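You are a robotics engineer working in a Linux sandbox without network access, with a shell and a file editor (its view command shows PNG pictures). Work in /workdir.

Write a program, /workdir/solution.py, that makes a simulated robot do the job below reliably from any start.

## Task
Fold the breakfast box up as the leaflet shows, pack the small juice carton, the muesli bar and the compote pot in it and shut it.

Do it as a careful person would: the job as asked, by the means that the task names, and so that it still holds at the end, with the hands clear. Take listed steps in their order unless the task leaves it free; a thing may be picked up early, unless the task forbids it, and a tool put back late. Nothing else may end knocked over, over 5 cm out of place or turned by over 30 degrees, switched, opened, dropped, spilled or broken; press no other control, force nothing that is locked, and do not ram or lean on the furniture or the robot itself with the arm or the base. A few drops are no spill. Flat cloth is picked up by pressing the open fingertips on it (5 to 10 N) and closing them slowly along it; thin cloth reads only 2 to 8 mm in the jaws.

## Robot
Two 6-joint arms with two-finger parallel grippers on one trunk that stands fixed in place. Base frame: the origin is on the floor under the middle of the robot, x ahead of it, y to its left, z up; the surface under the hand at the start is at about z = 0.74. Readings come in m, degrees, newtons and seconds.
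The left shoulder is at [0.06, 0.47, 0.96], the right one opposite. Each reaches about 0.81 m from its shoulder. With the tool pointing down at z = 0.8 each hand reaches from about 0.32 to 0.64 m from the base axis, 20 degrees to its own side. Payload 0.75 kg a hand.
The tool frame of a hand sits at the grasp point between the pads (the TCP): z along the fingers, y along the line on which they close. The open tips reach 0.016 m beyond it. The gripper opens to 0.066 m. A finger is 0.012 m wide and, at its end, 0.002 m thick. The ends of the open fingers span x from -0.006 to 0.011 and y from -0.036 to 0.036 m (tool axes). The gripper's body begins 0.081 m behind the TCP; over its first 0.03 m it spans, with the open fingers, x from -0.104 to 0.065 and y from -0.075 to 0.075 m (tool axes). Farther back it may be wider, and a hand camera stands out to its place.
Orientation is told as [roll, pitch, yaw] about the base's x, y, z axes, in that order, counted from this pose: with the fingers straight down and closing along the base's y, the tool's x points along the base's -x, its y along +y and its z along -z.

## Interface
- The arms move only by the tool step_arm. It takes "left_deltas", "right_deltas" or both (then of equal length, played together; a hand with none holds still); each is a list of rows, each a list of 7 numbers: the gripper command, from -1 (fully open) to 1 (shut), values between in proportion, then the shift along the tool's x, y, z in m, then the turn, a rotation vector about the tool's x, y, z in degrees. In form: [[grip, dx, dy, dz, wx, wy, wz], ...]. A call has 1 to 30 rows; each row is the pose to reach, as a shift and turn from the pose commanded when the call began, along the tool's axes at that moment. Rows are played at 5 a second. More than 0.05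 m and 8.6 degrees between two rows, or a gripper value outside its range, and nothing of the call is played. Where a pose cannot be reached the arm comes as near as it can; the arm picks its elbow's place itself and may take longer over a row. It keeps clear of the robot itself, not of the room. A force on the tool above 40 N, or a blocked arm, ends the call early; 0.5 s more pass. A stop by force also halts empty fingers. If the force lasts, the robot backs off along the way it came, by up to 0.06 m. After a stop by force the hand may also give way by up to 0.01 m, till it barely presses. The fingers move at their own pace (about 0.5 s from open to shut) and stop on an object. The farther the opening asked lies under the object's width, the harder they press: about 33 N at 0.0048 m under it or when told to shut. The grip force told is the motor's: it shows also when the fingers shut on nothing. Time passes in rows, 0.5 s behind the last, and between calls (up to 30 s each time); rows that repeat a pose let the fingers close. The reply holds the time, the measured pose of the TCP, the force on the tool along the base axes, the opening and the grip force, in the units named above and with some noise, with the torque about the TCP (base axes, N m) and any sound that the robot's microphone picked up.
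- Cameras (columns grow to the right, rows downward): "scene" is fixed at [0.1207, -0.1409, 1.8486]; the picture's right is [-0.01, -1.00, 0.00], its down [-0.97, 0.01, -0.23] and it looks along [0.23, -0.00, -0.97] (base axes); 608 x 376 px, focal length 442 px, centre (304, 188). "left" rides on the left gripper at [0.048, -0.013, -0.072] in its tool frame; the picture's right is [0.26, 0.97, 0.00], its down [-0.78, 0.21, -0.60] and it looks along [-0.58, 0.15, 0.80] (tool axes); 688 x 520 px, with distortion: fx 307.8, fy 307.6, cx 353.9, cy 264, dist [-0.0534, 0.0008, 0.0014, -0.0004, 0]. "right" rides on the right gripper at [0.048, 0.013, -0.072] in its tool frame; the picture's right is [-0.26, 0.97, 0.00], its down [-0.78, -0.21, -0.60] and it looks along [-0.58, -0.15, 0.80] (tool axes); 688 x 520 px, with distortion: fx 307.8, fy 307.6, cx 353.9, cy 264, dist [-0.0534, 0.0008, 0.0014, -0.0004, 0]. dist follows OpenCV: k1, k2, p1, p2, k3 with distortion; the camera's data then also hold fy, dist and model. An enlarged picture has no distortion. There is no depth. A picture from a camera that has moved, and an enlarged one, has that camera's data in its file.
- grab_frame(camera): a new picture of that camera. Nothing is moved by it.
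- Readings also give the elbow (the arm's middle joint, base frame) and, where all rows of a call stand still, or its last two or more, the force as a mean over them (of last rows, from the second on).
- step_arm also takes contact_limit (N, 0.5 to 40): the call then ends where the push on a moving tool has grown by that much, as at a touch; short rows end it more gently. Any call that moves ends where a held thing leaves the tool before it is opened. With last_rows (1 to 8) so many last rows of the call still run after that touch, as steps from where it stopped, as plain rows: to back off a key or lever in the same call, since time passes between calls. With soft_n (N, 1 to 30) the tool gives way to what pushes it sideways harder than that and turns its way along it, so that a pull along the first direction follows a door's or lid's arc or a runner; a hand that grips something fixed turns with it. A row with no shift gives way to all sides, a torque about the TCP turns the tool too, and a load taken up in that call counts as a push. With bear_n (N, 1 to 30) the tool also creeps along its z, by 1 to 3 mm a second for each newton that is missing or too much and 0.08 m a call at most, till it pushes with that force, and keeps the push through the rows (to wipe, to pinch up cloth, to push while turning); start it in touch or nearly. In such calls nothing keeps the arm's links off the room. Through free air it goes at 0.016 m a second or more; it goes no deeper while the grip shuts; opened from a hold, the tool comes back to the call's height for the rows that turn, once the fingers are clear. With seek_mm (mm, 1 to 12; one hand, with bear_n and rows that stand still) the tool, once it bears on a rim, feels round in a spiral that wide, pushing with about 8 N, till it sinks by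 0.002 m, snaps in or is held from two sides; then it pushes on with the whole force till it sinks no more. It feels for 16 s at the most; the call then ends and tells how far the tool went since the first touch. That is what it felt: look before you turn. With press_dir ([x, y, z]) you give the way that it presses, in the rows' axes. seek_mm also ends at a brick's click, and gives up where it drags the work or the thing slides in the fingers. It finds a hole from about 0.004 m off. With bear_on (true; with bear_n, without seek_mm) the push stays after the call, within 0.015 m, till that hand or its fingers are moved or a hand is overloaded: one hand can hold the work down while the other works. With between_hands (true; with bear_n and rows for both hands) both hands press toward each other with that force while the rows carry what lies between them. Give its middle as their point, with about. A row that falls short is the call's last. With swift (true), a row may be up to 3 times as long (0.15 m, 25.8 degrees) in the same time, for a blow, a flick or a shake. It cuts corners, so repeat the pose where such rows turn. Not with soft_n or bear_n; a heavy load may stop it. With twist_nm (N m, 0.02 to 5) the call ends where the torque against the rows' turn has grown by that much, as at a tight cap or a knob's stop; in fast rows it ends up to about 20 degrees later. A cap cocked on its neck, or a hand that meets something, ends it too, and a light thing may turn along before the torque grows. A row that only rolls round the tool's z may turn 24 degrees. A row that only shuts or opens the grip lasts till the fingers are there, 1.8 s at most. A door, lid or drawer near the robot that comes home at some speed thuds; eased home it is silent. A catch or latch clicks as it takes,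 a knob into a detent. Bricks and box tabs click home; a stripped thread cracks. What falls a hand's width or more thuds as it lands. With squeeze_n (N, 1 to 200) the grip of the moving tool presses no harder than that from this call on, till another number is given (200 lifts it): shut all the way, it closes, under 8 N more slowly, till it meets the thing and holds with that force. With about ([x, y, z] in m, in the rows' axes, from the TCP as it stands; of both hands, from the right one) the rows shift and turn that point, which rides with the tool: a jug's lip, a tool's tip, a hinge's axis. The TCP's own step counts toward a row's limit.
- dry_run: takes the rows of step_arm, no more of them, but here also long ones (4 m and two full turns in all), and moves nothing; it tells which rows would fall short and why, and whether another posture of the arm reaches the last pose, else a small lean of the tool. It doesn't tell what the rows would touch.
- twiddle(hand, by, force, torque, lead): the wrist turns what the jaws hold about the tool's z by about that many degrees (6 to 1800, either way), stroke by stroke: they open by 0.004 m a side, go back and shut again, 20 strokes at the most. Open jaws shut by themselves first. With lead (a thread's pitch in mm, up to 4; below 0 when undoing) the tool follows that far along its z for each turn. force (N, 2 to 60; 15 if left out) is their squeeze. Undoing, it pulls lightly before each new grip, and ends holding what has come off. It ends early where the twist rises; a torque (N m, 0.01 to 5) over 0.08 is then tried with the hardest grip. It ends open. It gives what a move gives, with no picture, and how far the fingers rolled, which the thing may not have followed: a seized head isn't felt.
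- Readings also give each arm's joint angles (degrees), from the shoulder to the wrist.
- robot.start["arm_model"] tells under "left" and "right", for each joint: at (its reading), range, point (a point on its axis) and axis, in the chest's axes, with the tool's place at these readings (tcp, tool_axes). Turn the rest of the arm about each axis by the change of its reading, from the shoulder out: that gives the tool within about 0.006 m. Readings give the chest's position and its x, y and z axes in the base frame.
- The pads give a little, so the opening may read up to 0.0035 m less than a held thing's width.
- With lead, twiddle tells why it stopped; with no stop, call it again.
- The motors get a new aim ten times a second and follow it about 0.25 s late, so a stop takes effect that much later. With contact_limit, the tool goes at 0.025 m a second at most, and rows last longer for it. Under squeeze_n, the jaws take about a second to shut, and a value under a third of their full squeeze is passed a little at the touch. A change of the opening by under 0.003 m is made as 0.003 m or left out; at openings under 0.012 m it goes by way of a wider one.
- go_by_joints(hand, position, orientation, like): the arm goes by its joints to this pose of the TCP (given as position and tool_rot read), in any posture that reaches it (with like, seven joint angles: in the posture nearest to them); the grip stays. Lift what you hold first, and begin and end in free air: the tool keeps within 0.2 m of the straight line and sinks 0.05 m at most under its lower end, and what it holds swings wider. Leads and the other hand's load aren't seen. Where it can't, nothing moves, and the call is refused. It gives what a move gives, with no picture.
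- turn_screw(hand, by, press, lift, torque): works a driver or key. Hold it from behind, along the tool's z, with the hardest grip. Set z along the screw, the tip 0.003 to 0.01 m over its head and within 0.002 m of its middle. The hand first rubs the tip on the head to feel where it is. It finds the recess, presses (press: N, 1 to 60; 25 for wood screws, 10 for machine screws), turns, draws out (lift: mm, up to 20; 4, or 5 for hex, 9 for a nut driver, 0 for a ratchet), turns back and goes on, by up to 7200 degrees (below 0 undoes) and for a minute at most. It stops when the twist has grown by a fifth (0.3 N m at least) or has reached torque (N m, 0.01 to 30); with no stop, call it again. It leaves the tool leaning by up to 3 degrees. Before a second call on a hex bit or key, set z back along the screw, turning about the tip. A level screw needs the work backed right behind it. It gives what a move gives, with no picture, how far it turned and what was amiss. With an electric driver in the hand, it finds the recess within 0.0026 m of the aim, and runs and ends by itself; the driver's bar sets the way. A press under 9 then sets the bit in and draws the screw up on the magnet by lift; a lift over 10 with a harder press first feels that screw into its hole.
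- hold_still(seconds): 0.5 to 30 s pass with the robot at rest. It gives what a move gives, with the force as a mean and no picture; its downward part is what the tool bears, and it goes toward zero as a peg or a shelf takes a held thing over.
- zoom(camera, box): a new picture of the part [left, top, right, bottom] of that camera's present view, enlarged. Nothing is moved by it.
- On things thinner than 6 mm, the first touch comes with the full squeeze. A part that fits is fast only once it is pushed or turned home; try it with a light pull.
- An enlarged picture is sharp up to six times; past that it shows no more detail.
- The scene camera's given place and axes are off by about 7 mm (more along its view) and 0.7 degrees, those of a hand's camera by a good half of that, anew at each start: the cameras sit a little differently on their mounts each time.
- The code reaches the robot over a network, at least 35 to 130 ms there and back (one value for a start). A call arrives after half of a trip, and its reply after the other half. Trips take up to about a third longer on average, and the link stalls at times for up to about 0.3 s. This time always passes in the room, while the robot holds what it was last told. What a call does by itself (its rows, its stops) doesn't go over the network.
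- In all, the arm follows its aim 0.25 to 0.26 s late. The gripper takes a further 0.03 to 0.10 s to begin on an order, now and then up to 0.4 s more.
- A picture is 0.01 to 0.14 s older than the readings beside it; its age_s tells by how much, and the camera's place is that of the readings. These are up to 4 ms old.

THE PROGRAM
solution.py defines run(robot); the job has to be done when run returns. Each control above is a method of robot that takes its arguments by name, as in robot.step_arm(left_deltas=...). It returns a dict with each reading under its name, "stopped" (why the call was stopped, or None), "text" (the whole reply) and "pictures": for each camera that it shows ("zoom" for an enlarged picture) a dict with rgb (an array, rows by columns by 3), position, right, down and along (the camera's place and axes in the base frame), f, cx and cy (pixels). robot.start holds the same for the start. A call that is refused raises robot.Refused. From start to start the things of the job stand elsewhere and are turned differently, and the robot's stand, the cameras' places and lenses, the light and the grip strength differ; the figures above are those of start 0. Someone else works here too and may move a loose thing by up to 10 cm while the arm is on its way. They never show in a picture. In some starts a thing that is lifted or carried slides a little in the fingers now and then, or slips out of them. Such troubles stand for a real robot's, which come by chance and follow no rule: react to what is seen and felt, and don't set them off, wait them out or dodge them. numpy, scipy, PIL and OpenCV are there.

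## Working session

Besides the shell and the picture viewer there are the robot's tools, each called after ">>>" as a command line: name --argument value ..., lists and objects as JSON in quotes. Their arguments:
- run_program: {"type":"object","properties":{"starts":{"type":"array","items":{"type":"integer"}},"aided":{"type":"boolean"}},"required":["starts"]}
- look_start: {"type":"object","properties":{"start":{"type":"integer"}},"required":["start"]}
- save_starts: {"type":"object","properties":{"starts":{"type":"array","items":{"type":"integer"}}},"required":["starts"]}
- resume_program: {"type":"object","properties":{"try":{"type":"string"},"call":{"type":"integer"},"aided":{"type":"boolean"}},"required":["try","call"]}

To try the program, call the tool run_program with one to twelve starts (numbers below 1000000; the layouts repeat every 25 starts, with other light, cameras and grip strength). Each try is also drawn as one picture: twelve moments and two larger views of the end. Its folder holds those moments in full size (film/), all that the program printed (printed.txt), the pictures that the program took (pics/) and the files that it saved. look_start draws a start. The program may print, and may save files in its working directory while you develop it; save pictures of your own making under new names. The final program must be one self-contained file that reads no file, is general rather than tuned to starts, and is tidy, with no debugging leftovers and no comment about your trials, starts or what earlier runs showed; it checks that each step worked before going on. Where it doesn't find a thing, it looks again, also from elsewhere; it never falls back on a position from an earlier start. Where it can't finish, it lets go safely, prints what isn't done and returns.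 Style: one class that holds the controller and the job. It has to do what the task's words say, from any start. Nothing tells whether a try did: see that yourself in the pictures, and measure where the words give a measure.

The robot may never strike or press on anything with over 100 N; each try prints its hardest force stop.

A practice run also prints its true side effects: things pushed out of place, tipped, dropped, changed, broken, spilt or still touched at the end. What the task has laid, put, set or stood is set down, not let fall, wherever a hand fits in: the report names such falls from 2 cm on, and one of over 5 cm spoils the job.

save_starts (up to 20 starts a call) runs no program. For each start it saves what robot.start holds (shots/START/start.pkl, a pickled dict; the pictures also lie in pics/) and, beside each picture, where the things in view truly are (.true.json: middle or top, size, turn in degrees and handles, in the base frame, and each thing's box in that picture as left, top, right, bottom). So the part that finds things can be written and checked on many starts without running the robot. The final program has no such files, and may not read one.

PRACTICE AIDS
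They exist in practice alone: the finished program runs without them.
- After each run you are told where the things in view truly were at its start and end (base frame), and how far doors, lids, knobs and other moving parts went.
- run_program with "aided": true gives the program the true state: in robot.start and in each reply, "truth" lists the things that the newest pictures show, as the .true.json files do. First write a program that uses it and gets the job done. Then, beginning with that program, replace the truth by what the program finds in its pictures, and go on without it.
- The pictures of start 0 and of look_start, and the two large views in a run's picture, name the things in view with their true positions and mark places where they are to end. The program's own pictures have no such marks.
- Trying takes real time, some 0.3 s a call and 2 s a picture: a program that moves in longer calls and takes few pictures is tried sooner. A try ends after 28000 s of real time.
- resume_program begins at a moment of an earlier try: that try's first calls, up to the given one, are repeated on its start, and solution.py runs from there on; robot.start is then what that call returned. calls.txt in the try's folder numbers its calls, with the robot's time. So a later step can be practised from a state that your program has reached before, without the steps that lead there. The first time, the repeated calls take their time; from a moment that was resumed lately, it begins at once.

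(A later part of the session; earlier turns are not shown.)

```bash
cd /workdir; cat src/p2_vision.py
```

```text
# ---------------------------------------------------------------------------------------------------- pictures

DIRECTIONS = 12


def make_view(picture):
    left, _, right = np.linalg.svd(np.array([picture["right"], picture["down"], picture["along"]], float).T)
    rgb = np.asarray(picture["rgb"], np.float32)
    return SimpleNamespace(rgb=rgb, gray=np.log(cv2.GaussianBlur(rgb.mean(2), (0, 0), 0.8) + 8),
                           place=np.array(picture["position"], float), axes=left @ right, dist=picture.get("dist"),
                           focal=np.array([picture["f"], picture.get("fy", picture["f"])]),
                           centre=np.array([picture["cx"], picture["cy"]]) - 0.5,
                           free=np.ones(rgb.shape[:2], np.uint8), maps={})


def lens(view, points):
    """Pixels of points given in the camera's frame; what lies behind the camera falls outside the picture."""
    depth = np.maximum(points[..., 2], 1e-3)
    x, y = points[..., 0] / depth, points[..., 1] / depth
    if view.dist is not None:
        k1, k2, p1, p2, k3 = view.dist
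        x, y = np.clip(x, -2, 2), np.clip(y, -2, 2)
        r = np.minimum(x * x + y * y, 4)
        x, y = x * k + 2 * p1 * x * y + p2 * (r + 2 * x * x), y * k + p1 * (r + 2 * y * y) + 2 * p2 * x * y
    return np.stack([x, y], -1) * view.focal + view.centre


def pixels(view, points):
    return lens(view, (points - view.place) @ view.axes)


def frame_around(view, points):
    """The part of the picture (left, top, right, bottom) that holds these points with some room around them."""
    at, size = pixels(view, points), np.array(view.gray.shape[::-1])
    half = size / 2 * min(((np.ptp(at, axis=0) + 36) / size).max(), 1)
    middle = np.clip((at.min(0) + at.max(0)) / 2, half, size - half)
    return np.r_[middle - half, middle + half].astype(int).tolist()


def sample(image, at, border=cv2.BORDER_REPLICATE):
    at = np.clip(at, -9999, 9999).astype(np.float32)
    return cv2.remap(image, at[..., 0], at[..., 1], cv2.INTER_LINEAR, borderMode=border)


def is_free(view, at):
    return sample(view.free, at, cv2.BORDER_CONSTANT) > 0


def hide(view, pieces, margin):
    """Marks what these convex bodies cover, and the picture's rim, as not to be used."""
    covered = np.zeros_like(view.free)
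    covered[[0, -1]] = covered[:, [0, -1]] = 1
    share = np.linspace(0, 0.5, 4)[:, None, None, None]
    for corners in pieces:
        points = ((corners[:, None] * share + corners * (1 - share)).reshape(-1, 3) - view.place) @ view.axes
        points = points[points[:, 2] > 0.012]
        if len(points) > 2:
            hull = cv2.convexHull(np.clip(lens(view, points), -9999, 9999).astype(np.int32))
            cv2.fillConvexPoly(covered, hull, 1)
            cv2.polylines(covered, [hull], True, 1, 2 * margin)
    view.free[cv2.dilate(covered, np.ones((5, 5), np.uint8)) > 0] = 0


def edge_maps(view, reach):
    """For each direction, how much more than around it a pixel has an edge within reach (pixels)."""
    if 0 not in view.maps:
        gx, gy = (cv2.Sobel(view.gray, cv2.CV_32F, 1 - k, k) / 8 for k in (0, 1))
        thin = cv2.Canny((gx * 4000).astype(np.int16), (gy * 4000).astype(np.int16), 28, 56, L2gradient=True) > 0
        power = gx * gx + gy * gy
        strength, heading = thin * view.free * power / (power + 0.025 ** 2), angle_of(gy, -gx)
        view.maps[0] = [strength * np.clip(1.8 - np.abs((heading - k * 180 / DIRECTIONS + 90) % 180 - 90) / 12, 0, 1)
                        for k in range(DIRECTIONS)]
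    if reach not in view.maps:
        near = [cv2.blur(cv2.dilate(edges, np.ones((reach | 1, reach | 1), np.uint8)), (reach | 1, reach | 1))
                for edges in view.maps[0]]
        view.maps[reach] = np.array([(a - 0.8 * cv2.blur(a, (4 * reach + 17,) * 2)) * view.free for a in near])
    return view.maps[reach]


def unhidden(view, frames, points):
    """Whether no panel of the box lies between the camera and these points: states by points."""
    seen = np.ones(points.shape[:2], bool)
    for k in range(len(NAMES)):
        axes, origin = frames[0][:, k], frames[1][:, k, None]
        eye, end = (view.place * 1000 - origin) @ axes, (points * 1000 - origin) @ axes
        behind = end[..., 2] * np.sign(eye[..., 2]) < -1.2
        share = end[..., 2:] / np.where(behind[..., None], end[..., 2:] - eye[..., 2:], 1)
        seen &= ~(behind & (panel_at(end + share * (eye - end)) == k))
    return seen


def edge_pixels(view, frames, chosen):
    """Where the chosen edge points are, where they show, and their directions in the picture."""
    points = placed(frames, EDGES.panel[chosen], EDGES.place[chosen])
    at = pixels(view, points)
    return points, at, pixels(view, placed(frames, EDGES.panel[chosen], (EDGES.place + EDGES.along)[chosen])) - at


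def edge_weights(view, states, frames, chosen, points, along):
    """How much each edge point counts: not if hidden, little on a flat crease or where it is seen end on."""
    fold = np.abs(states[:, 2 + EDGES.panel[chosen]])
    length = np.linalg.norm(along, axis=-1) * np.linalg.norm(points - view.place, axis=-1) * 1000 / view.focal[0]
    return (unhidden(view, frames, points) * np.minimum(length, 1)
            * np.where(EDGES.folds[chosen], np.clip(fold / 80, 0.2, 0.7), 1))


def edge_support(view, at, along, slack):
    """How far the picture bears out edges at these pixels in these directions, within slack (radians)."""
    maps = edge_maps(view, min((3, 5, 9, 15, 25), key=lambda reach: abs(reach - 2 * slack * view.focal[0])))
    direction = np.round(angle_of(along[..., 0], along[..., 1]) * DIRECTIONS / 180).astype(int) % DIRECTIONS
    column, row = (np.clip(at[..., k] + 0.5, 0, maps.shape[2 - k] - 1).astype(int) for k in (0, 1))
    return maps[direction, row, column]


def edge_score(views, states, chosen, slack, rigid=False):
    """How well the chosen edges lie on edges of the pictures, within slack (mm), for each of the states."""
    total, frames = 0, panel_frames(states)
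    for view in views:
        points, at, along = edge_pixels(view, frames, chosen)
        some = slice(len(states) // 2, len(states) // 2 + 1) if rigid else slice(None)
        weight = edge_weights(view, states[some], [f[some] for f in frames], chosen, points[some], along[some])
        distance = np.linalg.norm(frames[1][len(states) // 2, 0] - view.place * 1000)
        total = total + (edge_support(view, at, along, slack / distance) * weight).sum(1)
    return total


def nearest_edges(view, at, normal, reach, signed=False):
    """Offsets (pixels) along the normals to the edges next to these pixels, and whether there is one."""
    steps = np.arange(-reach - 1, reach + 1.01, 0.5)
    line = at[:, None] + steps[:, None] * normal[:, None]
    beside = (normal[:, ::-1] * [-1.3, 1.3])[:, None]
    slope = -2 * np.gradient(sum(sample(view.gray, line + k * beside) for k in (-1, 0, 1)) / 3, axis=1)
    slope = (slope if signed else np.abs(slope)) * is_free(view, line)
    before, here, after = slope[:, :-2], slope[:, 1:-1], slope[:, 2:]
    merit = np.minimum(here, 0.05 + 0.15 * here) * np.exp(-0.5 * (steps[1:-1] / reach) ** 2)
    merit[(here < before) | (here < after)] = 0
    best = np.arange(len(at)), merit.argmax(1)
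    curve = np.minimum(before[best] - 2 * here[best] + after[best], -1e-9)
    return steps[best[1] + 1] + 0.25 * np.clip((before[best] - after[best]) / curve, -1, 1), merit[best] > 0.012


def robust_step(slopes, offsets, reach, prior, pull, noise):
    """The change that explains most offsets, held by a prior that pulls toward pull; also its information matrix."""
    change = np.zeros(len(pull))
    for spread in np.geomspace(reach, max(reach / 8, noise), 6):
        weight = (2 * spread * (1 + ((offsets - slopes @ change) / spread) ** 2)) ** -2
        information = slopes.T @ (slopes * weight[:, None])
        change = np.linalg.solve(information + np.diag(prior), slopes.T @ (weight * offsets) + prior * pull)
    return change, information


def refine_box(views, state, expected, leeway, reaches=(5, 3, 3)):
    """Fits the whole state to the edges. Gives it, how unsure each value is, and the share of edges that were found."""
    every = np.arange(len(EDGES.panel))
    for reach in reaches:
        states = np.vstack([state, state + 0.01 * np.eye(len(state))])
        frames = panel_frames(states)
        slopes, offsets, shown = [np.zeros((0, len(state)))], [np.zeros(0)], 20
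        for view in views:
            points, at, along = edge_pixels(view, frames, every)
            weight = edge_weights(view, states[:1], [f[:1] for f in frames], every, points[:1], along[:1])
            use = ((weight > 0.35) & is_free(view, at[:1]))[0]
            if use.any():
                normal = unit(along[0, use, ::-1] * [1, -1])
                offset, found = nearest_edges(view, at[0, use], normal, reach)
                slopes.append((((at[1:, use] - at[0, use]) * normal).sum(2).T / 0.01)[found])
                offsets.append(offset[found])
                shown += use.sum()
        slopes, offsets = np.vstack(slopes), np.concatenate(offsets)
        change, information = robust_step(slopes, offsets, reach, leeway ** -2.0, expected - state, 1.5)
        state = state + change
    unsure = np.sqrt(np.diag(np.linalg.inv(information + np.diag(leeway ** -2.0))))
    return state, unsure, (np.abs(offsets - slopes @ change) < 2).sum() / shown


def search_place(score, state, shift, swing):
    """The place and heading within shift (mm) and swing of the state's that scores best, from coarse to fine."""
    step, seeds = min(max(shift / 6, 3.0), 14.0), [state]
    while True:
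        moves = np.arange(-np.ceil(shift / step), np.ceil(shift / step) + 1) * step
        turns = np.arange(-np.ceil(swing / step * 3), np.ceil(swing / step * 3) + 1) * step / 3
        grid = np.zeros((len(moves) ** 2, len(state)))
        grid[:, :2] = list(product(moves, moves))
        groups = [seed + grid + np.eye(len(state))[2] * angle for seed in seeds for angle in turns]
        if len(grid) < 200:
            groups = [np.vstack(groups[k:k + len(turns)]) for k in range(0, len(groups), len(turns))]
        scores = np.concatenate([score(group, step) for group in groups])
        states, seeds = np.vstack(groups), []
        if step <= 3:
            return states[scores.argmax()]
        for _ in range(10 if step > 8 else 3):
            seeds.append(states[scores.argmax()])
            scores[(np.abs(states - seeds[-1])[:, :3] * [1, 1, 3]).max(1) < 1.5 * step] = -np.inf
        shift, swing, step = step, step / 3, step / 2


def search_box(views, state, panels, shift, swing):
    chosen = np.flatnonzero(panels[EDGES.panel])
    return search_place(lambda states, step: edge_score(views, states, chosen[::4 if step > 6 else 2], 0.8 * step, True),
                        state, shift, swing)


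def search_crease(views, state, name, low, high, panels):
    """The state with the best angle for this crease, judged by these panels."""
    states = np.tile(state, (int((high - low) / 2) + 2, 1))
    states[:, STATE.index(name)] = np.linspace(low, high, len(states))
    return states[edge_score(views, states, np.flatnonzero(panels[EDGES.panel]), 2).argmax()]


def track_box(views, state, creases, shift):
    """Finds the box within shift (mm) of the state's place, with these creases anywhere in their ranges."""
    state = search_box(views, state, ~carried_by(*creases), shift, shift / 3)
    names = [name for name in NAMES if name in creases]
    for k, name in enumerate(names):
        state = search_crease(views, state, name, *creases[name], carried_by(name) & ~carried_by(*names[k + 1:]))
    return refine_box(views, state, state, np.array([4, 4, 4] + [6 if name in creases else 2 for name in NAMES[1:]]))


def sight_blank(view, axes, origin, reaches):
    """Fits the flat blank's axes and origin in the camera's frame, starting from these."""
    flat, along = (EDGES.place[EDGES.bare] + CARD * UP) / 1000, EDGES.along[EDGES.bare]
    first_axes, first_origin = axes, origin
    for reach in reaches:
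        points = flat @ axes.T + origin
        at = lens(view, points)
        normal = unit((lens(view, points + 1e-4 * along @ axes.T) - at)[:, ::-1] * [-1, 1])
        shown = is_free(view, at[None])[0]
        offset, found = nearest_edges(view, at, normal, reach, signed=True)
        points, at, normal, offset = (a[shown & found] for a in (points, at, normal, offset))
        if len(at) < 12:
            return None
        middle = points.mean(0)
        moves = list(np.eye(3)) + [np.cross(axis, points - middle) for axis in np.eye(3)]
        slopes = np.array([((lens(view, points + 1e-5 * move) - at) * normal).sum(1) / 1e-5 for move in moves]).T
        back = first_axes @ axes.T
        pull = np.r_[back @ (middle - origin) + first_origin - middle, np.radians(turn_of(back))]
        change, information = robust_step(slopes, offset, reach, np.repeat([0.03, 0.1], 3) ** -2, pull, 0.5)
        rotation = turn(np.degrees(change[3:]))
        axes, origin = rotation @ axes, rotation @ (origin - middle) + middle + change[:3]
    hits = (np.abs(offset - slopes @ change) < 1.2).sum()
    return SimpleNamespace(axes=axes, origin=origin, middle=middle, information=information, hits=hits,
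                           share=hits / shown.sum())


def plane_pixels(view, xs, ys, height):
    return pixels(view, np.stack(np.meshgrid(xs, ys, [height]), -1)[:, :, 0])


def tint(view, name):
    """How much each pixel has the colour of this article: green, orange or red."""
    usable = view.rgb[view.free > 0]
    pale = usable[(np.ptp(usable, axis=1) < 0.42 * usable.max(1)) & (usable.sum(1) >= np.median(usable.sum(1)))]
    white = np.median(pale, 0) + 1 if len(pale) else np.ones(3)
    red, green, blue = np.moveaxis(cv2.GaussianBlur(view.rgb, (0, 0), 0.6) * (white.mean() / white), -1, 0)
    if name == "bar":
        return np.clip((green - np.maximum(red, blue)) / (green + 12) / 0.08 - 0.5, 0, 1).astype(np.float32)
    hue = (green - blue) / np.maximum(red - blue, 1)
    fits = np.interp(hue, *(([0.1, 0.22], [1, 0]) if name == "pot" else ([0.1, 0.22, 0.6, 0.72], [0, 1, 1, 0])))
    return (fits * np.clip((red - blue) / (red + 12) / 0.15 - 2, 0, 1)).astype(np.float32)


def article_patterns(name, yaw, foot, cell):
    """In the plane of an article's top: where its colour is due (above 0) and where not, and the same for brightness."""
    length, width, _ = GOODS[name]
    half = int((np.hypot(length, width) / 2 + 14 + np.abs(foot).max()) / cell)
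    x, y = np.meshgrid(*[np.arange(-half, half + 1) * cell] * 2)

    def outside(share):
        dx, dy = x - share * foot[0], y - share * foot[1]
        u, v = dx * cos(yaw) + dy * sin(yaw), dy * cos(yaw) - dx * sin(yaw)
        edge = np.hypot(u, v) - 28 if name == "pot" else np.maximum(np.abs(u) - length / 2, np.abs(v) - width / 2)
        return u, v, edge

    def spread(area):
        return (area / area.sum()).astype(np.float32)

    u, v, edge = outside(0)
    top = np.clip(0.5 - edge / cell, 0, 1)
    body = edge if name == "pot" else np.min([outside(share)[2] for share in np.linspace(0, 1, 5)], 0)
    around = spread(np.clip(body / cell + 0.5, 0, 1) * (body < 14))
    colour = spread(top) - 1.5 * around
    if name == "juice":
        white = top * (u > -19.5) * ((v < 1) | (v > 19))
        colour = spread(top * (u < -19.5) + 0.4 * (1 - top) * (body < 0)) - 0.7 * spread(white) - around
    return colour, spread(top * (edge > -14)) - spread((1 - top) * (edge < 14)), spread(top)


def find_article(view, name, low, high, cell):
    """The best match for an article with its middle between these corners, on a grid of this many mm."""
    height, rim = GOODS[name][2], int(110 / cell)
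    xs, ys = (np.arange(-rim, (b - a) * 1000 / cell + rim) * cell / 1000 + a for a, b in zip(low, high))
    at = plane_pixels(view, xs, ys, TABLE + height / 1000)
    free = is_free(view, at).astype(np.float32)
    colour, red = sample(tint(view, name), at) * free, sample(view.rgb[..., 0], at) * free
    bright = np.clip(red / (cv2.dilate(cv2.blur(red, (int(15 / cell),) * 2), np.ones((rim, rim))) + 1) * 2.5 - 1, 0, 1)
    if name != "juice":
        disc = cv2.getStructuringElement(cv2.MORPH_ELLIPSE, (int(24 / cell) | 1,) * 2)
        colour = cv2.morphologyEx(colour, cv2.MORPH_CLOSE, disc)

    def match(yaw, middle):
        foot = (view.place[:2] - middle) * height / (view.place[2] - TABLE)
        coloured, lit, top = article_patterns(name, yaw, foot, cell)
        scores = cv2.filter2D(colour, -1, coloured)
        if name == "juice":
            scores *= 0.6 + 0.8 * cv2.filter2D(bright, -1, lit)
        _, score, _, (column, row) = cv2.minMaxLoc(scores[rim:-rim, rim:-rim])
        shown = (cv2.getRectSubPix(free, top.shape, (column + rim, row + rim)) * top).sum()
        return SimpleNamespace(place=np.array([xs[column + rim], ys[row + rim]]), yaw=yaw, score=score, shown=shown)

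    best = match(0, np.add(low, high) / 2)
    if name != "pot":
        for turns in (np.arange(0, 360, 20), np.arange(0, 360, 15), np.arange(-9, 10, 3), (-1.5, 0, 1.5)):
            best = max([match(best.yaw + angle, best.place) for angle in turns], key=lambda found: found.score)
    return best


def find_leaflet(view):
    """The place (mm) and heading of the leaflet's foot, found by its outline and its grid, or None."""
    shares = np.linspace(0.02, 0.98, 20)
    lines = ([(420 * share - 210, up, 1, 0) for up in (0, 92, 178, 263, 297) for share in shares]
             + [(across, 263 * share, 0, 1) for across in (-210, -68, 68, 210) for share in shares])
    across, up, rightward, upward = np.transpose(lines)

    def score(places, step):
        at = pixels(view, on_leaflet(places, across, up))
        along = pixels(view, on_leaflet(places, across + rightward, up + upward)) - at
        return edge_support(view, at, along, (step + 2) / 1000 / np.linalg.norm(view.place - [0.7, 0.1, 0.87])).mean(1)

    place = search_place(score, np.array([620.0, 80, -90]), 200, 20)
    return place if score(place[None], 3)[0] > 0.22 else None
```

```bash
cd /workdir; sed -n 1,300p src/p4_job.py
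```

```text
    # ------------------------------------------------------------------------------------------------ the goods

    def carries(self, hand):
        return abs(self.width(hand) - GOODS[self.holds[hand]][1]) < 8 and self.reply[f"{hand}_grasp_force"] > 3

    def grasp_for(self, hand, name, article):
        """The most upright grasp across an article's width that is within reach and clear of other things."""
        radial = angle_of(*(article.place - shoulder(hand)[:2]))
        yaws = ([(radial + swing, 0) for swing in range(-150, 151, 15)] if name == "pot" else
                [(article.yaw + flip + skew, skew) for flip in (0, 180) for skew in (0, -10, 10, -20, 20)])
        options = sorted((abs(tilt) + 3 * abs(lean) + 2 * abs(skew) + abs(wrap(yaw - radial)) / 12, yaw, tilt, lean)
                         for (yaw, skew), tilt, lean in product(yaws, range(-50, 51, 10), (0, -8, 8, -16, 16)))
        obstacles, grasps = self.obstacles(hand), []
        obstacles = obstacles[obstacles[:, 2] > TABLE + 0.005]
        for _, yaw, tilt, lean in options:
            axes = about(2, yaw) @ about(0, lean) @ about(1, tilt) @ DOWNWARD
            height = max(GRASP_HEIGHT[name], 4 + np.abs(axes[2, :2]) @ [6, OPEN / 2])
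            tip = np.r_[article.place + 0.01 * axes[:2, 2], TABLE + height / 1000]
            farther = tip + 0.008 * about(2, radial)[:, 0]
            if self.reaches(hand, (farther, axes, OPEN), (farther + 0.05 * UP, axes, OPEN), (tip, axes, OPEN)):
                grasps.append((clearance(tip, axes, OPEN, obstacles), tip, axes))
                if grasps[-1][0] > 3 or len(grasps) > 150:
                    break
        if not grasps:
            raise RuntimeError(f"the {name} is out of reach")
        return max(grasps, key=lambda grasp: grasp[0])[1:]

    def pick_up(self, name, lift):
        """Takes an article with the hand on its side, lifts it (mm) and tells which hand that is."""
        if name not in self.goods and not self.look_around():
            raise RuntimeError(f"the {name} is not in sight")
        hand = "left" if self.goods[name].place[1] > 0.02 else "right"
        article = self.goods.pop(name)
        tip, axes = self.grasp_for(hand, name, article)
        for above in (130, 30, 30, 30):
            self.goods[name] = article
            back = (above + GOODS[name][2] - GRASP_HEIGHT[name]) / 1000
            self.go_to_look(hand, tip + back * axes[:, 2] / axes[2, 2], axes)
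            last = self.goods.pop(name)
            article = find_article(self.look(hand), name, last.place - 0.12, last.place + 0.12, 1.5)
            if article.score < 0.3:
                raise RuntimeError(f"the {name} is not where it was seen")
            tip, axes = self.grasp_for(hand, name, article)
            if above < 100 and np.linalg.norm(article.place - last.place) < 0.008:
                break
        self.travel(hand, tip + (back - 0.015) * axes[:, 2] / axes[2, 2], axes)
        self.settle(hand)
        self.move(hand, (tip, axes, OPEN), step=12)
        self.settle(hand)
        self.grip(hand, 0, squeeze=10)
        self.wait(1)
        self.holds[hand], self.grasp_level = name, self.pose(hand)[0][2]
        for height in (0, 10, lift):
            self.move(hand, (tip + height / 1000 * UP, None, None), step=15)
            if not self.carries(hand):
                raise RuntimeError(f"the {name} is not in the hand")
        return hand

    def room_around(self, place, name):
        """How far (m) the box and the other goods are from this place."""
        points = [box_points(self.box)] + [article_points(other, self.goods[other]) for other in self.goods.keys() - {name}]
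        return np.linalg.norm(np.vstack(points)[:, :2] - place, axis=1).min()

    def park(self, hand):
        """Sets the carried article down beside the work place."""
        name, (tip, axes) = self.holds[hand], self.aim(hand)
        places = sorted(np.array(PARKING[hand]), key=lambda place: -min(self.room_around(place, name), 0.07))
        heading = angle_of(axes[1, 1], -axes[0, 1])
        for place, swing in product(places, sorted((wrap(-heading), wrap(180 - heading)), key=abs) + [0]):
            turned = about(2, swing) @ axes
            drawn_in = np.minimum(tip, [max(place[0], 0.5), 1, 2])
            rows = self.route(hand, (drawn_in, None, None), (np.r_[place, tip[2]], turned, None))
            if self.reaches(hand, *rows, (np.r_[place, self.grasp_level], turned, OPEN)):
                break
        self.play({hand: rows})
        self.move(hand, (np.r_[place, self.grasp_level + 0.008], None, None), step=15)
        self.move(hand, (np.r_[place, self.grasp_level], None, None), step=5)
        self.let_go(hand, OPEN, 80)
        self.goods[name] = SimpleNamespace(place=place, yaw=angle_of(*self.aim(hand)[1][:2, 1]) + 90)

    def clear_goods(self):
        """Moves those goods aside that lie where the box and the hands will need room."""
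        self.observe()
        if len(self.goods) < len(GOODS) and not self.look_around():
            return False
        for name in sorted(GOODS, key=lambda name: -abs(self.goods[name].place[1])):
            place = self.goods[name].place
            hand = "left" if place[1] > 0 else "right"
            if (abs(place[1]) < abs(PARKING[hand][0][1]) - 0.015 or self.room_around(place, name) < 0.06
                    or np.linalg.norm(place - shoulder(hand)[:2]) > 0.55):
                self.park(self.pick_up(name, 46))
        return True

    def pack(self, name):
        x, y, z, lean = PACKED[name]
        hand = self.pick_up(name, 46)
        self.observe()
        x, axes = SIDE[hand] * x, self.tool(hand, 0, 90, lean=lean)
        self.travel(hand, self.spot(hand, 250, -30, z + 80), axes)
        self.move(hand, self.at(hand, x, -30, z + 80), self.at(hand, x, 0.7 * y, z + 70))
        if not self.carries(hand):
            raise RuntimeError(f"the {name} has left the hand")
        self.move(hand, self.at(hand, x, y, z + 10), step=15)
        self.move(hand, self.at(hand, x, y, z), step=5)
        self.grip(hand, min(self.width(hand) + 10, OPEN), squeeze=10)
        self.holds[hand] = None
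        self.move(hand, self.at(hand, x, 0.8 * y, z + 70), step=15)
        self.move(hand, self.at(hand, x, -30, z + 90))
        place = self.spot(hand, x, y, 0)[:2]
        self.goods[name] = find_article(self.look(hand), name, place - 0.04, place + 0.04, 1.5)
        self.move(hand, self.at(hand, 230, -30, z + 90))
        self.stand_by(hand)
        return True

    # ------------------------------------------------------------------------------------------------ folding

    def depth(self):
        """How far ahead (mm) the table is free."""
        return 1000 * min((x for x, y, _ in self.leaflet if abs(y) < 0.12), default=0.55)

    def work_place(self):
        """Where the box is folded; once its walls stand, nearer, so that the lid can lean back."""
        if self.angle("right outer") > 80:
            return np.array([np.clip(self.depth() - 215, 325, 358), -20, -90])
        return np.array([np.clip(self.depth() - 190, 355, 390), 0, -90])

    def drag_rows(self, hand, target, points):
        """Rows for a closed fingertip that rides on one of these points of the flat blank to the target, or None."""
        places = np.linspace(self.box[:3], target, int(np.abs((target - self.box[:3]) / [10, 10, 3]).max()) + 2)
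        for (x, y), azimuth, pitch in product(points, (20, 0, -20, 35), (60, 50, 40)):
            axes = about(2, -90 - self.box[2]) @ self.tool(hand, azimuth, pitch)
            point = [SIDE[hand] * x, y, 2.5 + 5.7 * cos(pitch)]
            rows = [((np.r_[place[:2], 1000 * TABLE] + about(2, place[2]) @ point) / 1000, axes, 0) for place in places]
            if self.reaches(hand, *rows, (rows[0][0] - [0.008, 0, 0], axes, 0), (rows[-1][0] - [0.012, 0, 0], axes, 0)):
                return rows
        return None

    def align_blank(self):
        """Slides the flat blank square before the robot, under one fingertip of each hand."""
        target, leeway = np.array([np.clip(self.depth() - 295, 264, 330), -10, -90]), [7, 25, 6]
        self.observe()
        if np.all(np.abs(self.box[:3] - target) < leeway):
            return True
        routes = {hand: self.drag_rows(hand, target, ((135, 30), (128, 88), (200, 10), (120, 180))) for hand in HANDS}
        if not all(routes.values()):
            hand = "left" if self.box[1] > 0 else "right"
            routes = {hand: self.drag_rows(hand, np.r_[330, 0, self.box[2]], ((0, 70),))}
            if not routes[hand]:
                raise RuntimeError("the flat box is out of reach")
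        for hand, rows in routes.items():
            self.pin(hand, *rows[0][:2], 6)
        pushes = {hand: 2 * unit(rows[-1][0] - rows[0][0]) - 8 * UP for hand, rows in routes.items()}
        self.play(routes, pushes)
        ends = {hand: rows[-1][0] for hand, rows in routes.items()}
        for _ in range(2):
            lags = {hand: np.clip(ends[hand] - self.pose(hand)[0], -0.006, 0.02) * [1, 1, 0] for hand in ends}
            self.play({hand: self.route(hand, (self.aim(hand)[0] + lags[hand], None, None)) for hand in ends}, pushes)
        for lift in (0, 0.04):
            self.play({hand: self.route(hand, (self.pose(hand)[0] + lift * UP, None, None), step=15) for hand in ends})
        self.box[:3], self.holds = target if len(ends) > 1 else (330, 0, self.box[2]), dict.fromkeys(HANDS)
        self.stand_by(*HANDS)
        self.observe(shift=30)
        return np.all(np.abs(self.box[:3] - target) < leeway)

    def pin(self, hand, tip, axes, force):
        """Holds the box down under the closed fingertips."""
        self.travel(hand, tip + 0.04 * UP, axes, 0)
        self.move(hand, (tip + 0.006 * UP, None, None), step=15)
        self.settle(hand)
        self.press(hand, tip, force)
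        self.holds[hand] = "box"

    def pry_ear(self, end):
        """Bends a flat ear up: one finger stands on its crease, the other closes against its edge, the hand tilts."""
        hand, outward = "right", self.vector("right", 1, 0, 0)
        hinge, middle = np.cross(outward, UP), self.spot(hand, 129.3, end * 82, 2.5)
        axes = turn(-(2, 1.3, 2.7)[self.tries % 3] * hinge) @ self.tool(hand, 0, 90, -90)
        self.travel(hand, middle + 0.03 * UP, axes, OPEN)
        self.move(hand, (middle + 0.005 * UP, None, None), step=12)
        self.settle(hand)
        self.press(hand, middle, 13)
        self.grip(hand, 50)
        tip, tool = self.pose(hand)
        pivot = tip - tool[:, 1] * np.sign(tool[:, 1] @ outward) * (self.width(hand) / 2 + 1) / 1000
        rows = [(pivot + turn(tilt * hinge) @ (tip - pivot), turn(tilt * hinge) @ axes, 50) for tilt in range(4, 41, 4)]
        self.play({hand: rows[:1] + [row for row in rows[1:] if self.reaches(hand, row)]}, {hand: -13 * UP})
        self.move(hand, (None, None, OPEN), (None, None, None))
        self.shift(hand, 4 * outward + 35 * UP)
        self.stand_by(hand)

    def by_ear(self, wall, angle, ear=None, height=93):
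        """The right hand's waypoint when it pinches this wall's ear and the wall is at this angle."""
        end, name = END[wall], f"right {wall} ear"
        bend, slant = (np.interp(angle, WALL_STROKE[:, 0], WALL_STROKE[:, k]) for k in (1, 2))
        fingers, across = -np.array([cos(slant), end * sin(slant), 0]), np.array([-sin(slant), end * cos(slant), 0])
        panel = self.on_panel("right", name, (angle, bend), 0, 0)[1]
        tip = self.on_panel("right", name, (angle, bend if ear is None else ear), 132, end * height)[0]
        return tip, panel @ np.c_[across, np.cross(fingers, across), fingers], None

    def take_ear(self, wall):
        """The left hand holds the floor down, the right one pinches the wall's ear."""
        end, angle = END[wall], self.angle(wall)
        if angle < 12:
            tip, axes, _ = self.by_ear(wall, 0)
            way = np.array([self.spot("right", 168, end * 90, 5), self.spot("right", 148, end * 90, 5), tip])
            way += self.vector("right", -0.008, 0, 0.009)
        else:
            tip, axes, _ = self.by_ear(wall, angle, self.angle(f"right {wall} ear"))
            way = [tip - 0.045 * axes[:, 2], tip]
        self.travel("right", way[0] + 0.025 * UP, axes, 24)
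        self.move("right", (way[0], None, None), step=12)
        self.settle("right")
        if angle < 70:
            upright = self.tool("left", 0, 60) if wall == "back" else self.tool("left", 10, 62, 90)
            self.pin("left", self.spot("left", 0, 5 * end, 2.5 + np.abs(upright[2, :2]) @ [5.7, 2]), upright, 12)
        self.move("right", *[(point, None, None) for point in way[1:]], step=10)
        self.grip("right", 0, squeeze=10)
        self.holds["right"] = "ear"

    def fold_wall(self, wall):
        """Folds a long wall by its ear far past upright, so that it springs back to upright."""
        end, ear = END[wall], f"right {wall} ear"
        self.stand_by(*HANDS)
        if self.tries:
            self.observe({wall: (0, 110), ear: (-30, 60)})
        if self.angle(wall) < 12 and self.angle(ear) < 9:
            self.pry_ear(end)
            self.observe({ear: (-2, 40)})
            if self.angle(ear) < 9:
                return False
        self.take_ear(wall)
        self.move("right", *[self.by_ear(wall, a) for a in (15, 30, 45, 60) if a > self.angle(wall)],
                  self.by_ear(wall, 80), step=10)
        self.grip("right", 0)
        if self.holds["left"]:
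            self.shift("left", 10 * UP)
            self.move("left", self.at("left", 40, -5, 70), self.at("left", 200, -5, 110))
            self.holds["left"] = None
        self.box[:3], self.box[STATE.index(wall)] = self.work_place(), 80
        self.move("right", self.by_ear(wall, 80), step=15)
        self.stand_by("left")
        self.move("right", *[self.by_ear(wall, a) for a in (95, 110, 125, 138, 148)], step=10)
        folded, pressed = self.by_ear(wall, 148), self.by_ear(wall, 156)
        way_back = [self.by_ear(wall, *stage) for stage in ((135, -17, 93), (120, -12, 91), (105, -10, 89), (91, -10, 87))]
        self.observe({wall: (0, 160), ear: (-35, 45)}, shift=30)
        if self.angle(wall) < 120:
            raise RuntimeError(f"the {wall} wall has slipped from the fingers")
        axes = self.tool("left", -25 * end, 55)

        def on_wall(angle, away):
            point, panel = self.on_panel("left", wall, (angle,), 80, end * 101, -away)
            return point - panel[:, 2] * (np.abs(panel[:, 2] @ axes[:, :2]) @ [0.0057, 0.002]), axes, 0

        self.travel("left", on_wall(145, 20)[0] + self.vector("left", 0.06, 0, 0.02), axes, 0)
        self.move("left", on_wall(145, 20))
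        self.move("left", on_wall(145, 1), step=10)
        self.play({"left": self.route("left", *[on_wall(154, 1)] * 6, step=4), "right": self.route("right", pressed, step=10)},
                  {"left": -17 * UP}, pressing=True)
        self.play({"left": self.route("left", on_wall(146, 1), on_wall(146, 20), step=10),
                   "right": self.route("right", folded, step=10)})
        self.move("left", self.at("left", 200, -10, 70))
        self.move("right", *way_back, step=10)
        self.let_go("right", 24)
        self.box[STATE.index(wall)] = 90
        self.stand_by(*HANDS)
        self.observe({wall: (40, 120), ear: (-35, 45)}, shift=20)
        return self.angle(wall) > 76

    def hold_front(self, hand):
        """Pinches the front wall from above and sets the box square on the work place."""
        if self.holds[hand] == "front":
            return
        if self.holds[OTHER[hand]]:
            self.let_go(OTHER[hand])
            self.stand_by(OTHER[hand])
            self.observe({"front": (60, 110)})
        y, axes = -58.5 - 42 * cos(self.angle("front")), self.tool(hand, 0, 62)
        self.travel(hand, *self.at(hand, 60, y, 80, axes, 40))
        self.move(hand, self.at(hand, 40, y, 33), step=15)
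        self.move(hand, self.at(hand, 40, -58.5, 33))
        self.grip(hand, 0)
        self.holds[hand] = "front"
        self.box[:3] = self.work_place()
        self.move(hand, self.at(hand, 40, -58.5, 33, self.tool(hand, 0, 62)), step=8)
        self.press(hand, self.spot(hand, 40, -58.5, 32.5), 5)
        self.observe({"front": (75, 105)}, shift=20)

    def fold_ear(self, hand, wall):
        """Sweeps an ear inward with the closed fingers, far enough that it springs back to a right angle."""
        ear, end = f"{hand} {wall} ear", END[wall]
        if self.tries:
            self.observe({wall: (45, 110), ear: (-30, 120)})
        self.hold_front(OTHER[hand])
        loose = wall == "back" and self.angle(f"{OTHER[hand]} outer") < 60
        first, leaning = self.angle(ear) - 22, self.angle(wall)

        def on_ear(angle, radius=None, returning=False):
            stand = np.interp(180 if returning else angle, [0, 40, 90, 150], [leaning, 88, 86, 67]) if loose else 89
            radius = radius or np.interp(angle, [45, 160], [42, 32])
            tip = self.on_panel(hand, ear, (stand, angle), 103.5 + radius, end * 86, -3)[0]
```

```bash
cd /workdir; sed -n 300,600p src/p4_job.py
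```

```text
            tip = self.on_panel(hand, ear, (stand, angle), 103.5 + radius, end * 86, -3)[0]
            azimuth = np.interp(angle, [55, 90, 125, 160], [0, 5, 12, 22] if wall == "back" else [0, 0, 0, -6])
            return np.maximum(tip, [-1, -1, TABLE + 0.027]), self.tool(hand, azimuth, 41), 0

        self.travel(hand, *on_ear(min(first + 4, 30), 85))
        sweep = np.linspace(first, min(165 + 5 * self.tries, 178), 13)
        self.move(hand, *map(on_ear, sweep), step=12)
        self.wait(1.5 + 3 * self.tries)
        self.move(hand, *[on_ear(angle, None, True) for angle in range(145, 69, -15)], on_ear(30, 75, True), step=12)
        self.box[STATE.index(ear)] = 90
        self.stand_by(hand)
        self.observe({wall: (45, 110), ear: (0, 130)})
        return self.angle(ear) > 81

    def erect_back(self, hand):
        """Pushes the back wall upright from behind, by the lid's wing, if it leans out."""
        self.hold_front(OTHER[hand])
        if self.angle("back") > 85:
            return True
        behind, ahead = 85 + 125 * cos(self.angle("back")), 52 - 9 * self.tries
        self.travel(hand, *self.at(hand, 200, behind, 120, self.tool(hand, 0, 20, 90), 0))
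        self.move(hand, self.at(hand, 120, behind, 120))
        self.move(hand, self.at(hand, 120, ahead, 125), step=15)
        self.move(hand, self.at(hand, 120, 90, 125), step=5)
        self.move(hand, self.at(hand, 200, 90, 125))
        self.stand_by(hand)
        self.observe({"back": (55, 110), "lid": (-20, 20)})
        return self.angle("back") > 83

    def fork(self, hand, x, y, z, pitch=42, lean=8, gap=40):
        """A waypoint with the fingers one over the other, given by the lower and outer fingertip."""
        axes = self.tool(hand, 0, pitch, -90) @ about(1, -lean)
        outward = axes[:, 1] * np.sign(axes[:, 1] @ self.vector(hand, 1, 0, -1))
        return self.spot(hand, x, y, z) - outward * gap / 2000, axes, gap

    def move_fork(self, hand, *stages, **options):
        self.move(hand, *[self.fork(hand, *stage) for stage in stages], **options)

    def raise_flap(self, hand):
        """The holding hand tips the box so that a finger gets under the side flap and lays it over the ears."""
        holder = OTHER[hand]
        self.travel(hand, *self.fork(hand, 262, -20, 40, 42, 0))
        self.move_fork(hand, (238, -20, 6, 42, 0), step=15)
        self.settle(hand)
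        (level, axes), edge = self.aim(holder), self.spot(holder, 105.7, 0, 0)
        tipping = turn(5 * np.cross(self.vector(hand, 1, 0, 0), UP))
        self.move(holder, (edge + tipping @ (self.pose(holder)[0] - edge) + 0.002 * UP, tipping @ axes, None), step=4)
        self.move_fork(hand, (210, -20, 6, 42, 0), (200, -20, 32, 42, 0, 64), step=10)
        self.move(holder, (level, axes, None), step=4)
        self.press(holder, level, 5)
        self.move_fork(hand, (182, -20, 55, 42, 0, 64), (155, -20, 74, 42, 3, 64), (120, -20, 84, 42, 6, 64),
                       (92, -20, 80, 42, 10, 64), (86, -20, 70, 42, 10, 64), (90, -20, 66, 42, 10), step=10)

    def iron_ridge(self, hand):
        """Breaks the crease on top of the outer wall with the back of a finger."""
        for depth in range(2, 8):
            self.move_fork(hand, (87 - depth, -20, 59 - 1.4 * depth, 42, 10), step=4, push=self.vector(hand, -1, 0, -4))
            if self.reply[f"{hand}_wrist_force"][2] > 16:
                break
        self.move_fork(hand, (90, -20, 68, 42, 10), step=10)

    def roll_side(self, hand):
        """One finger holds the outer wall upright while the other rolls the inner wall in, until its tabs click."""
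        heard = self.clicks
        self.move_fork(hand, (110, -20, 72, 42, 8, 10), (185, -20, 66, 42, 8, 10), (180, -20, 38, 42, 8, 36),
                       (140, -22, 38, 42, 8, 36), (125, -22, 45, 42, 8, 36), (107, -24, 49, 42, 8, 36), step=12)
        self.move_fork(hand, (107.5, -26, 47, 50, 11, 36), (108, -28, 44, 66, 14, 35), (108, -26, 41, 78, 16, 32),
                       (108, -22, 36, 90, 18, 28), (108, -14, 21, 90, 21, 22), step=7)
        for _ in range(2):
            tip, axes, _ = self.fork(hand, 106.5, -12, 21, 90, 21, 6)
            self.move(hand, *[(tip, axes, 0)] * 5, squeeze_n=200)
            for squeeze, depth in ((14, 0.005), (7, 0.009), (3, 0.013)):
                if self.clicks < heard + 2:
                    self.press(hand, tip - depth * UP, 0.7 * squeeze, step=2, squeeze_n=squeeze)
            self.move_fork(hand, *[(112, -12, 16, 90, 21, 30)] * 3, squeeze_n=200)
            if self.clicks >= heard + 2:
                break
        self.move_fork(hand, (112, -30, 80, 90, 21, 30), (200, -40, 110, 90, 21, 30))
        return self.clicks > heard

    def fold_side(self, hand):
        creases = {f"{hand} outer": (0, 100), f"{hand} ridge": (0, 110), f"{hand} inner": (0, 120)}
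        if self.tries:
            self.observe(creases)
        self.hold_front(OTHER[hand])
        self.raise_flap(hand)
        self.iron_ridge(hand)
        locked = self.roll_side(hand)
        self.box[list(map(STATE.index, creases))] = 90
        self.stand_by(hand)
        self.observe({"back": (70, 105)} | ({f"{hand} outer": (40, 100)} if locked else creases))
        return locked and self.angle(f"{hand} outer") > 84

    def by_lid(self, hand, lid, x, up, ahead, gap, pitch=28, lean=1.0):
        """A waypoint given by the front fingertip: up from the lid's hinge and ahead of the lid, at this angle."""
        swing, axes = about(2, self.box[2]) @ about(0, lid), self.tool(hand, 0, pitch, lean=lid * lean)
        rear = axes[:, 1] * np.sign(axes[:, 1] @ swing[:, 1])
        return self.spot(hand, 0, 58.5, 59) + (swing @ [SIDE[hand] * x, -ahead, up] + rear * gap / 2) / 1000, axes, gap

    def hold_lid(self):
        """The left hand pinches the lid and bends it back, out of the way of the packing."""
        hand = "left"
        if self.holds[hand] == "lid":
            return
        self.hold_front("right")
        lid = self.angle("back") + self.angle("lid") - 90
        self.travel(hand, *self.by_lid(hand, lid, 175, 80, 25, 50))
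        self.move(hand, self.by_lid(hand, lid, 72, 45, 25, 50), step=15)
        self.grip(hand, 0)
        self.holds[hand] = "lid"
        for stages in (np.linspace(lid, -68, 5), (-60, -45, LID_BACK)):
            self.move(hand, *[self.by_lid(hand, angle, 72, 45, 0, 0) for angle in stages], step=12)
            self.wait(2)
        self.box[STATE.index("lid")] = LID_BACK
        self.let_go("right")
        self.stand_by("right")
        self.observe({"lid": (-60, 10), "tuck": (-20, 100)})

    def bend_tuck(self):
        """Bends the tuck flap so that it still springs outward; that is what keeps the lid shut."""
        hand = "right"
        self.hold_lid()

        def on_tuck(angle):
            return self.by_lid(hand, LID_BACK, 40, 114.6 + 42 * cos(angle), 42 * sin(angle), 0, 45,
                               np.interp(angle, [0, 50], [0.8, 0]))

        sweep = [on_tuck(angle) for angle in np.linspace(self.angle("tuck") - 35, 127 + 7 * self.tries, 10)]
        self.travel(hand, sweep[0][0] + self.vector(hand, 0.1, 0, 0.02), *sweep[0][1:])
        self.move(hand, *sweep, step=12)
        self.move(hand, *map(on_tuck, (80, 60, 40, 20)), step=8)
        self.shift(hand, self.vector(hand, 150, 0, 0))
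        self.stand_by(hand, high=True)
        self.observe({"lid": (-50, -20), "tuck": (0, 110)})
        return self.angle("tuck") > 54

    def bend_wings(self):
        """Each hand folds its wing flat on the lid; they let go one after the other, so that the box stays."""
        self.hold_lid()
        for hand in ("right", "left"):
            def on_wing(angle, radius=38, gap=OPEN):
                return self.by_lid(hand, LID_BACK, 98 + radius * cos(angle), 59, radius * sin(angle), gap)

            if self.holds[hand]:
                self.grip(hand, 30)
                self.move(hand, self.by_lid(hand, LID_BACK, 168, 59, 15, 30), on_wing(-15, 70))
            else:
                self.travel(hand, *on_wing(-15, 70))
            sweep = [on_wing(angle, 38, min(OPEN, 170 - angle)) for angle in np.linspace(-12, 130, 9)]
            self.play({hand: self.route(hand, on_wing(-28)) + sweep + [on_wing(145, 36, 26), on_wing(160, 35, 14),
                                                                       on_wing(176, 34, 0)]}, squeeze_n=200)
            self.holds[hand] = "wing"
        for hand in ("right", "left"):
            self.move(hand, *[self.by_lid(hand, LID_BACK, x, 59, ahead, gap)
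                              for x, ahead, gap in ((68, 12, 14), (76, 24, 27), (112, 24, 27))], step=8)
            self.move(hand, self.by_lid(hand, LID_BACK, 185, 59, 24, 27))
            self.box[STATE.index(f"{hand} wing")], self.holds[hand] = 95, None
            if hand == "right":
                self.pin(hand, self.spot(hand, 88, -32, 60), self.tool(hand, 10, 41), 8)
        self.let_go("right", 0)
        self.stand_by(*HANDS, high=True)
        self.observe({"lid": (-60, 10), "tuck": (30, 100), "left wing": (20, 130), "right wing": (20, 130)}, shift=30)
        return min(self.angle("left wing"), self.angle("right wing")) > 84

    def place_box(self, place=None):
        """Takes the open box by its front wall to the work place, or to this one, unless it is there."""
        hand, leeway, place = "right", [8, 12, 5], self.work_place() if place is None else place
        if np.all(np.abs(self.box[:3] - place) < leeway):
            return True
        self.travel(hand, *self.at(hand, 25, -58.5, 85, self.tool(hand, 0, 62), 22))
        self.move(hand, self.at(hand, 5, -58.5, 44), step=15)
        self.grip(hand, 0)
        self.box[:3] = place
        self.move(hand, self.at(hand, 5, -58.5, 44, self.tool(hand, 0, 62)), step=8)
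        self.let_go(hand, 20)
        self.stand_by(hand)
        self.observe(shift=30)
        return np.all(np.abs(self.box[:3] - place) < leeway)

    def on_lid(self, lid, x, up, axes=None):
        return self.on_panel("left", "lid", (90, lid), x, 116.5 + up, -5)[0], axes, 0

    def lower_lid(self):
        """The left hand pushes the lid forward from behind while the right one keeps the box from sliding."""
        lid, flat, steep = self.angle("lid"), self.tool("left", -8, 25, lean=-20), self.tool("left", -25, 45)
        self.travel("right", *self.at("right", 65, -78, 42, self.tool("right", 22, 48), 0))
        self.move("right", self.at("right", 60, -62, 36), step=10)
        self.travel("left", *self.on_lid(lid - 18, 190, 100, flat if lid < 5 else steep))
        self.move("left", self.on_lid(lid - 20, 60, 100))
        stages = [(angle, np.interp(angle - lid, [0, 40], [50, 5]), 102, flat if angle < 0 else steep)
                  for angle in np.linspace(lid, 55, 6)]
        self.move("left", *[self.on_lid(*stage) for stage in stages], step=12)
        self.move("right", self.at("right", 125, -80, 50), self.at("right", 135, -100, 130))
        self.move("left", *[self.on_lid(angle, 5, 102) for angle in (66, 76, 76, 76)], step=10)
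        self.move("left", self.on_lid(60, 5, 102), self.on_lid(40, 5, 102), self.on_lid(15, 5, 90), step=10)

    def shut(self):
        """The left hand brings the lid down while the right one steers the tuck flap in behind the front wall."""
        self.observe({"lid": (-60, 90), "tuck": (20, 110)})
        if self.angle("lid") < 25:
            self.place_box(SHUTTING_PLACE)
            self.lower_lid()
        else:
            self.travel("left", *self.on_lid(self.angle("lid") - 25, 5, 90, self.tool("left", -25, 45)))
        self.observe({"lid": (10, 90), "tuck": (20, 110)}, shift=30)
        self.move("left", self.on_lid(self.angle("lid") - 15, 5, 55), self.on_lid(45, 5, 55), self.on_lid(54, 5, 55), step=8)
        self.holds["left"] = "box"
        self.observe({"lid": (35, 80), "tuck": (20, 110)})
        lid, tuck, axes = self.angle("lid"), self.angle("tuck"), self.tool("right", 25, 48)
        inward = self.vector("right", 0, 4, 0)

        def on_tuck(lid, tuck, down=38, away=4):
            return self.on_panel("right", "tuck", (90, lid, tuck), 15, 231.1 + down, -away)[0], axes, 0

        self.travel("right", *on_tuck(lid, tuck, away=20))
        self.move("right", on_tuck(lid, tuck + 5), *[on_tuck(54, angle) for angle in (85, 100, 112, 122)], step=8)
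        self.move("right", on_tuck(54, 122), push=inward)
        for lid, tuck, down in ((62, 118, 38), (68, 114, 34), (74, 108, 24)):
            self.play({"right": self.route("right", on_tuck(lid, tuck, down), step=5),
                       "left": self.route("left", self.on_lid(lid + 2, 5, 55), step=3)}, {"right": inward, "left": -3 * UP})
        self.shift("right", self.vector("right", 5, -30, 8), step=5)
        self.move("left", *[self.on_lid(angle, 5, 55) for angle in (80, 85, 89)], step=4, push=-3 * UP)
        self.move("right", self.at("right", 0, -80, 100), self.at("right", 0, -40, 100, self.tool("right", 10, 50)),
                  self.at("right", 0, -42, 68))
        self.press("right", self.spot("right", 0, -42, 63), 8)
        self.play({hand: self.route(hand, (self.aim(hand)[0] + 0.06 * UP, None, None)) for hand in HANDS})
        self.holds["left"] = None
        self.box[[STATE.index("lid"), STATE.index("tuck")]] = 60
        self.stand_by(*HANDS)
        self.observe({"lid": (20, 95), "tuck": (30, 110)})
        return self.angle("lid") > 85 and self.angle("tuck") > 82

    # ------------------------------------------------------------------------------------------------ the order of work

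    def attempt(self, step, *arguments):
        """Repeats a step until its own check says that it has worked."""
        troubled = False
        for self.tries in range(6):
            try:
                if troubled:
                    troubled = False
                    self.withdraw()
                if step(*arguments):
                    return True
            except (RuntimeError, self.robot.Refused) as trouble:
                print(f"Trouble: {trouble}")
                troubled = True
        return False

    def steps(self):
        yield "find the flat box", self.calibrate
        yield "find the goods", self.look_around
        yield "move the goods aside", self.clear_goods
        yield "lay the flat box straight", self.align_blank
        for wall in END:
            yield f"fold up the {wall} wall", self.fold_wall, wall
        for hand in HANDS:
            for wall in END:
                yield f"fold in the {hand} {wall} ear", self.fold_ear, hand, wall
            yield "set the back wall upright", self.erect_back, hand
            yield f"roll in and lock the {hand} wall", self.fold_side, hand
        yield "bend the tuck flap", self.bend_tuck
        yield "bend the lid's wings", self.bend_wings
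        yield "set the box straight", self.place_box
        for name in GOODS:
            yield f"pack the {name}", self.pack, name
        yield "shut the lid", self.shut

    def work(self):
        steps = list(self.steps())
        while steps and self.attempt(*steps[0][1:]):
            steps.pop(0)
        try:
            if steps:
                self.withdraw()
            self.rest(*HANDS)
        except (RuntimeError, self.robot.Refused) as trouble:
            print(f"Trouble: {trouble}")
        print("Not done: " + ", ".join(step[0] for step in steps) if steps else "The box is folded, packed and shut.")


def run(robot):
    BreakfastPacker(robot).work()
```

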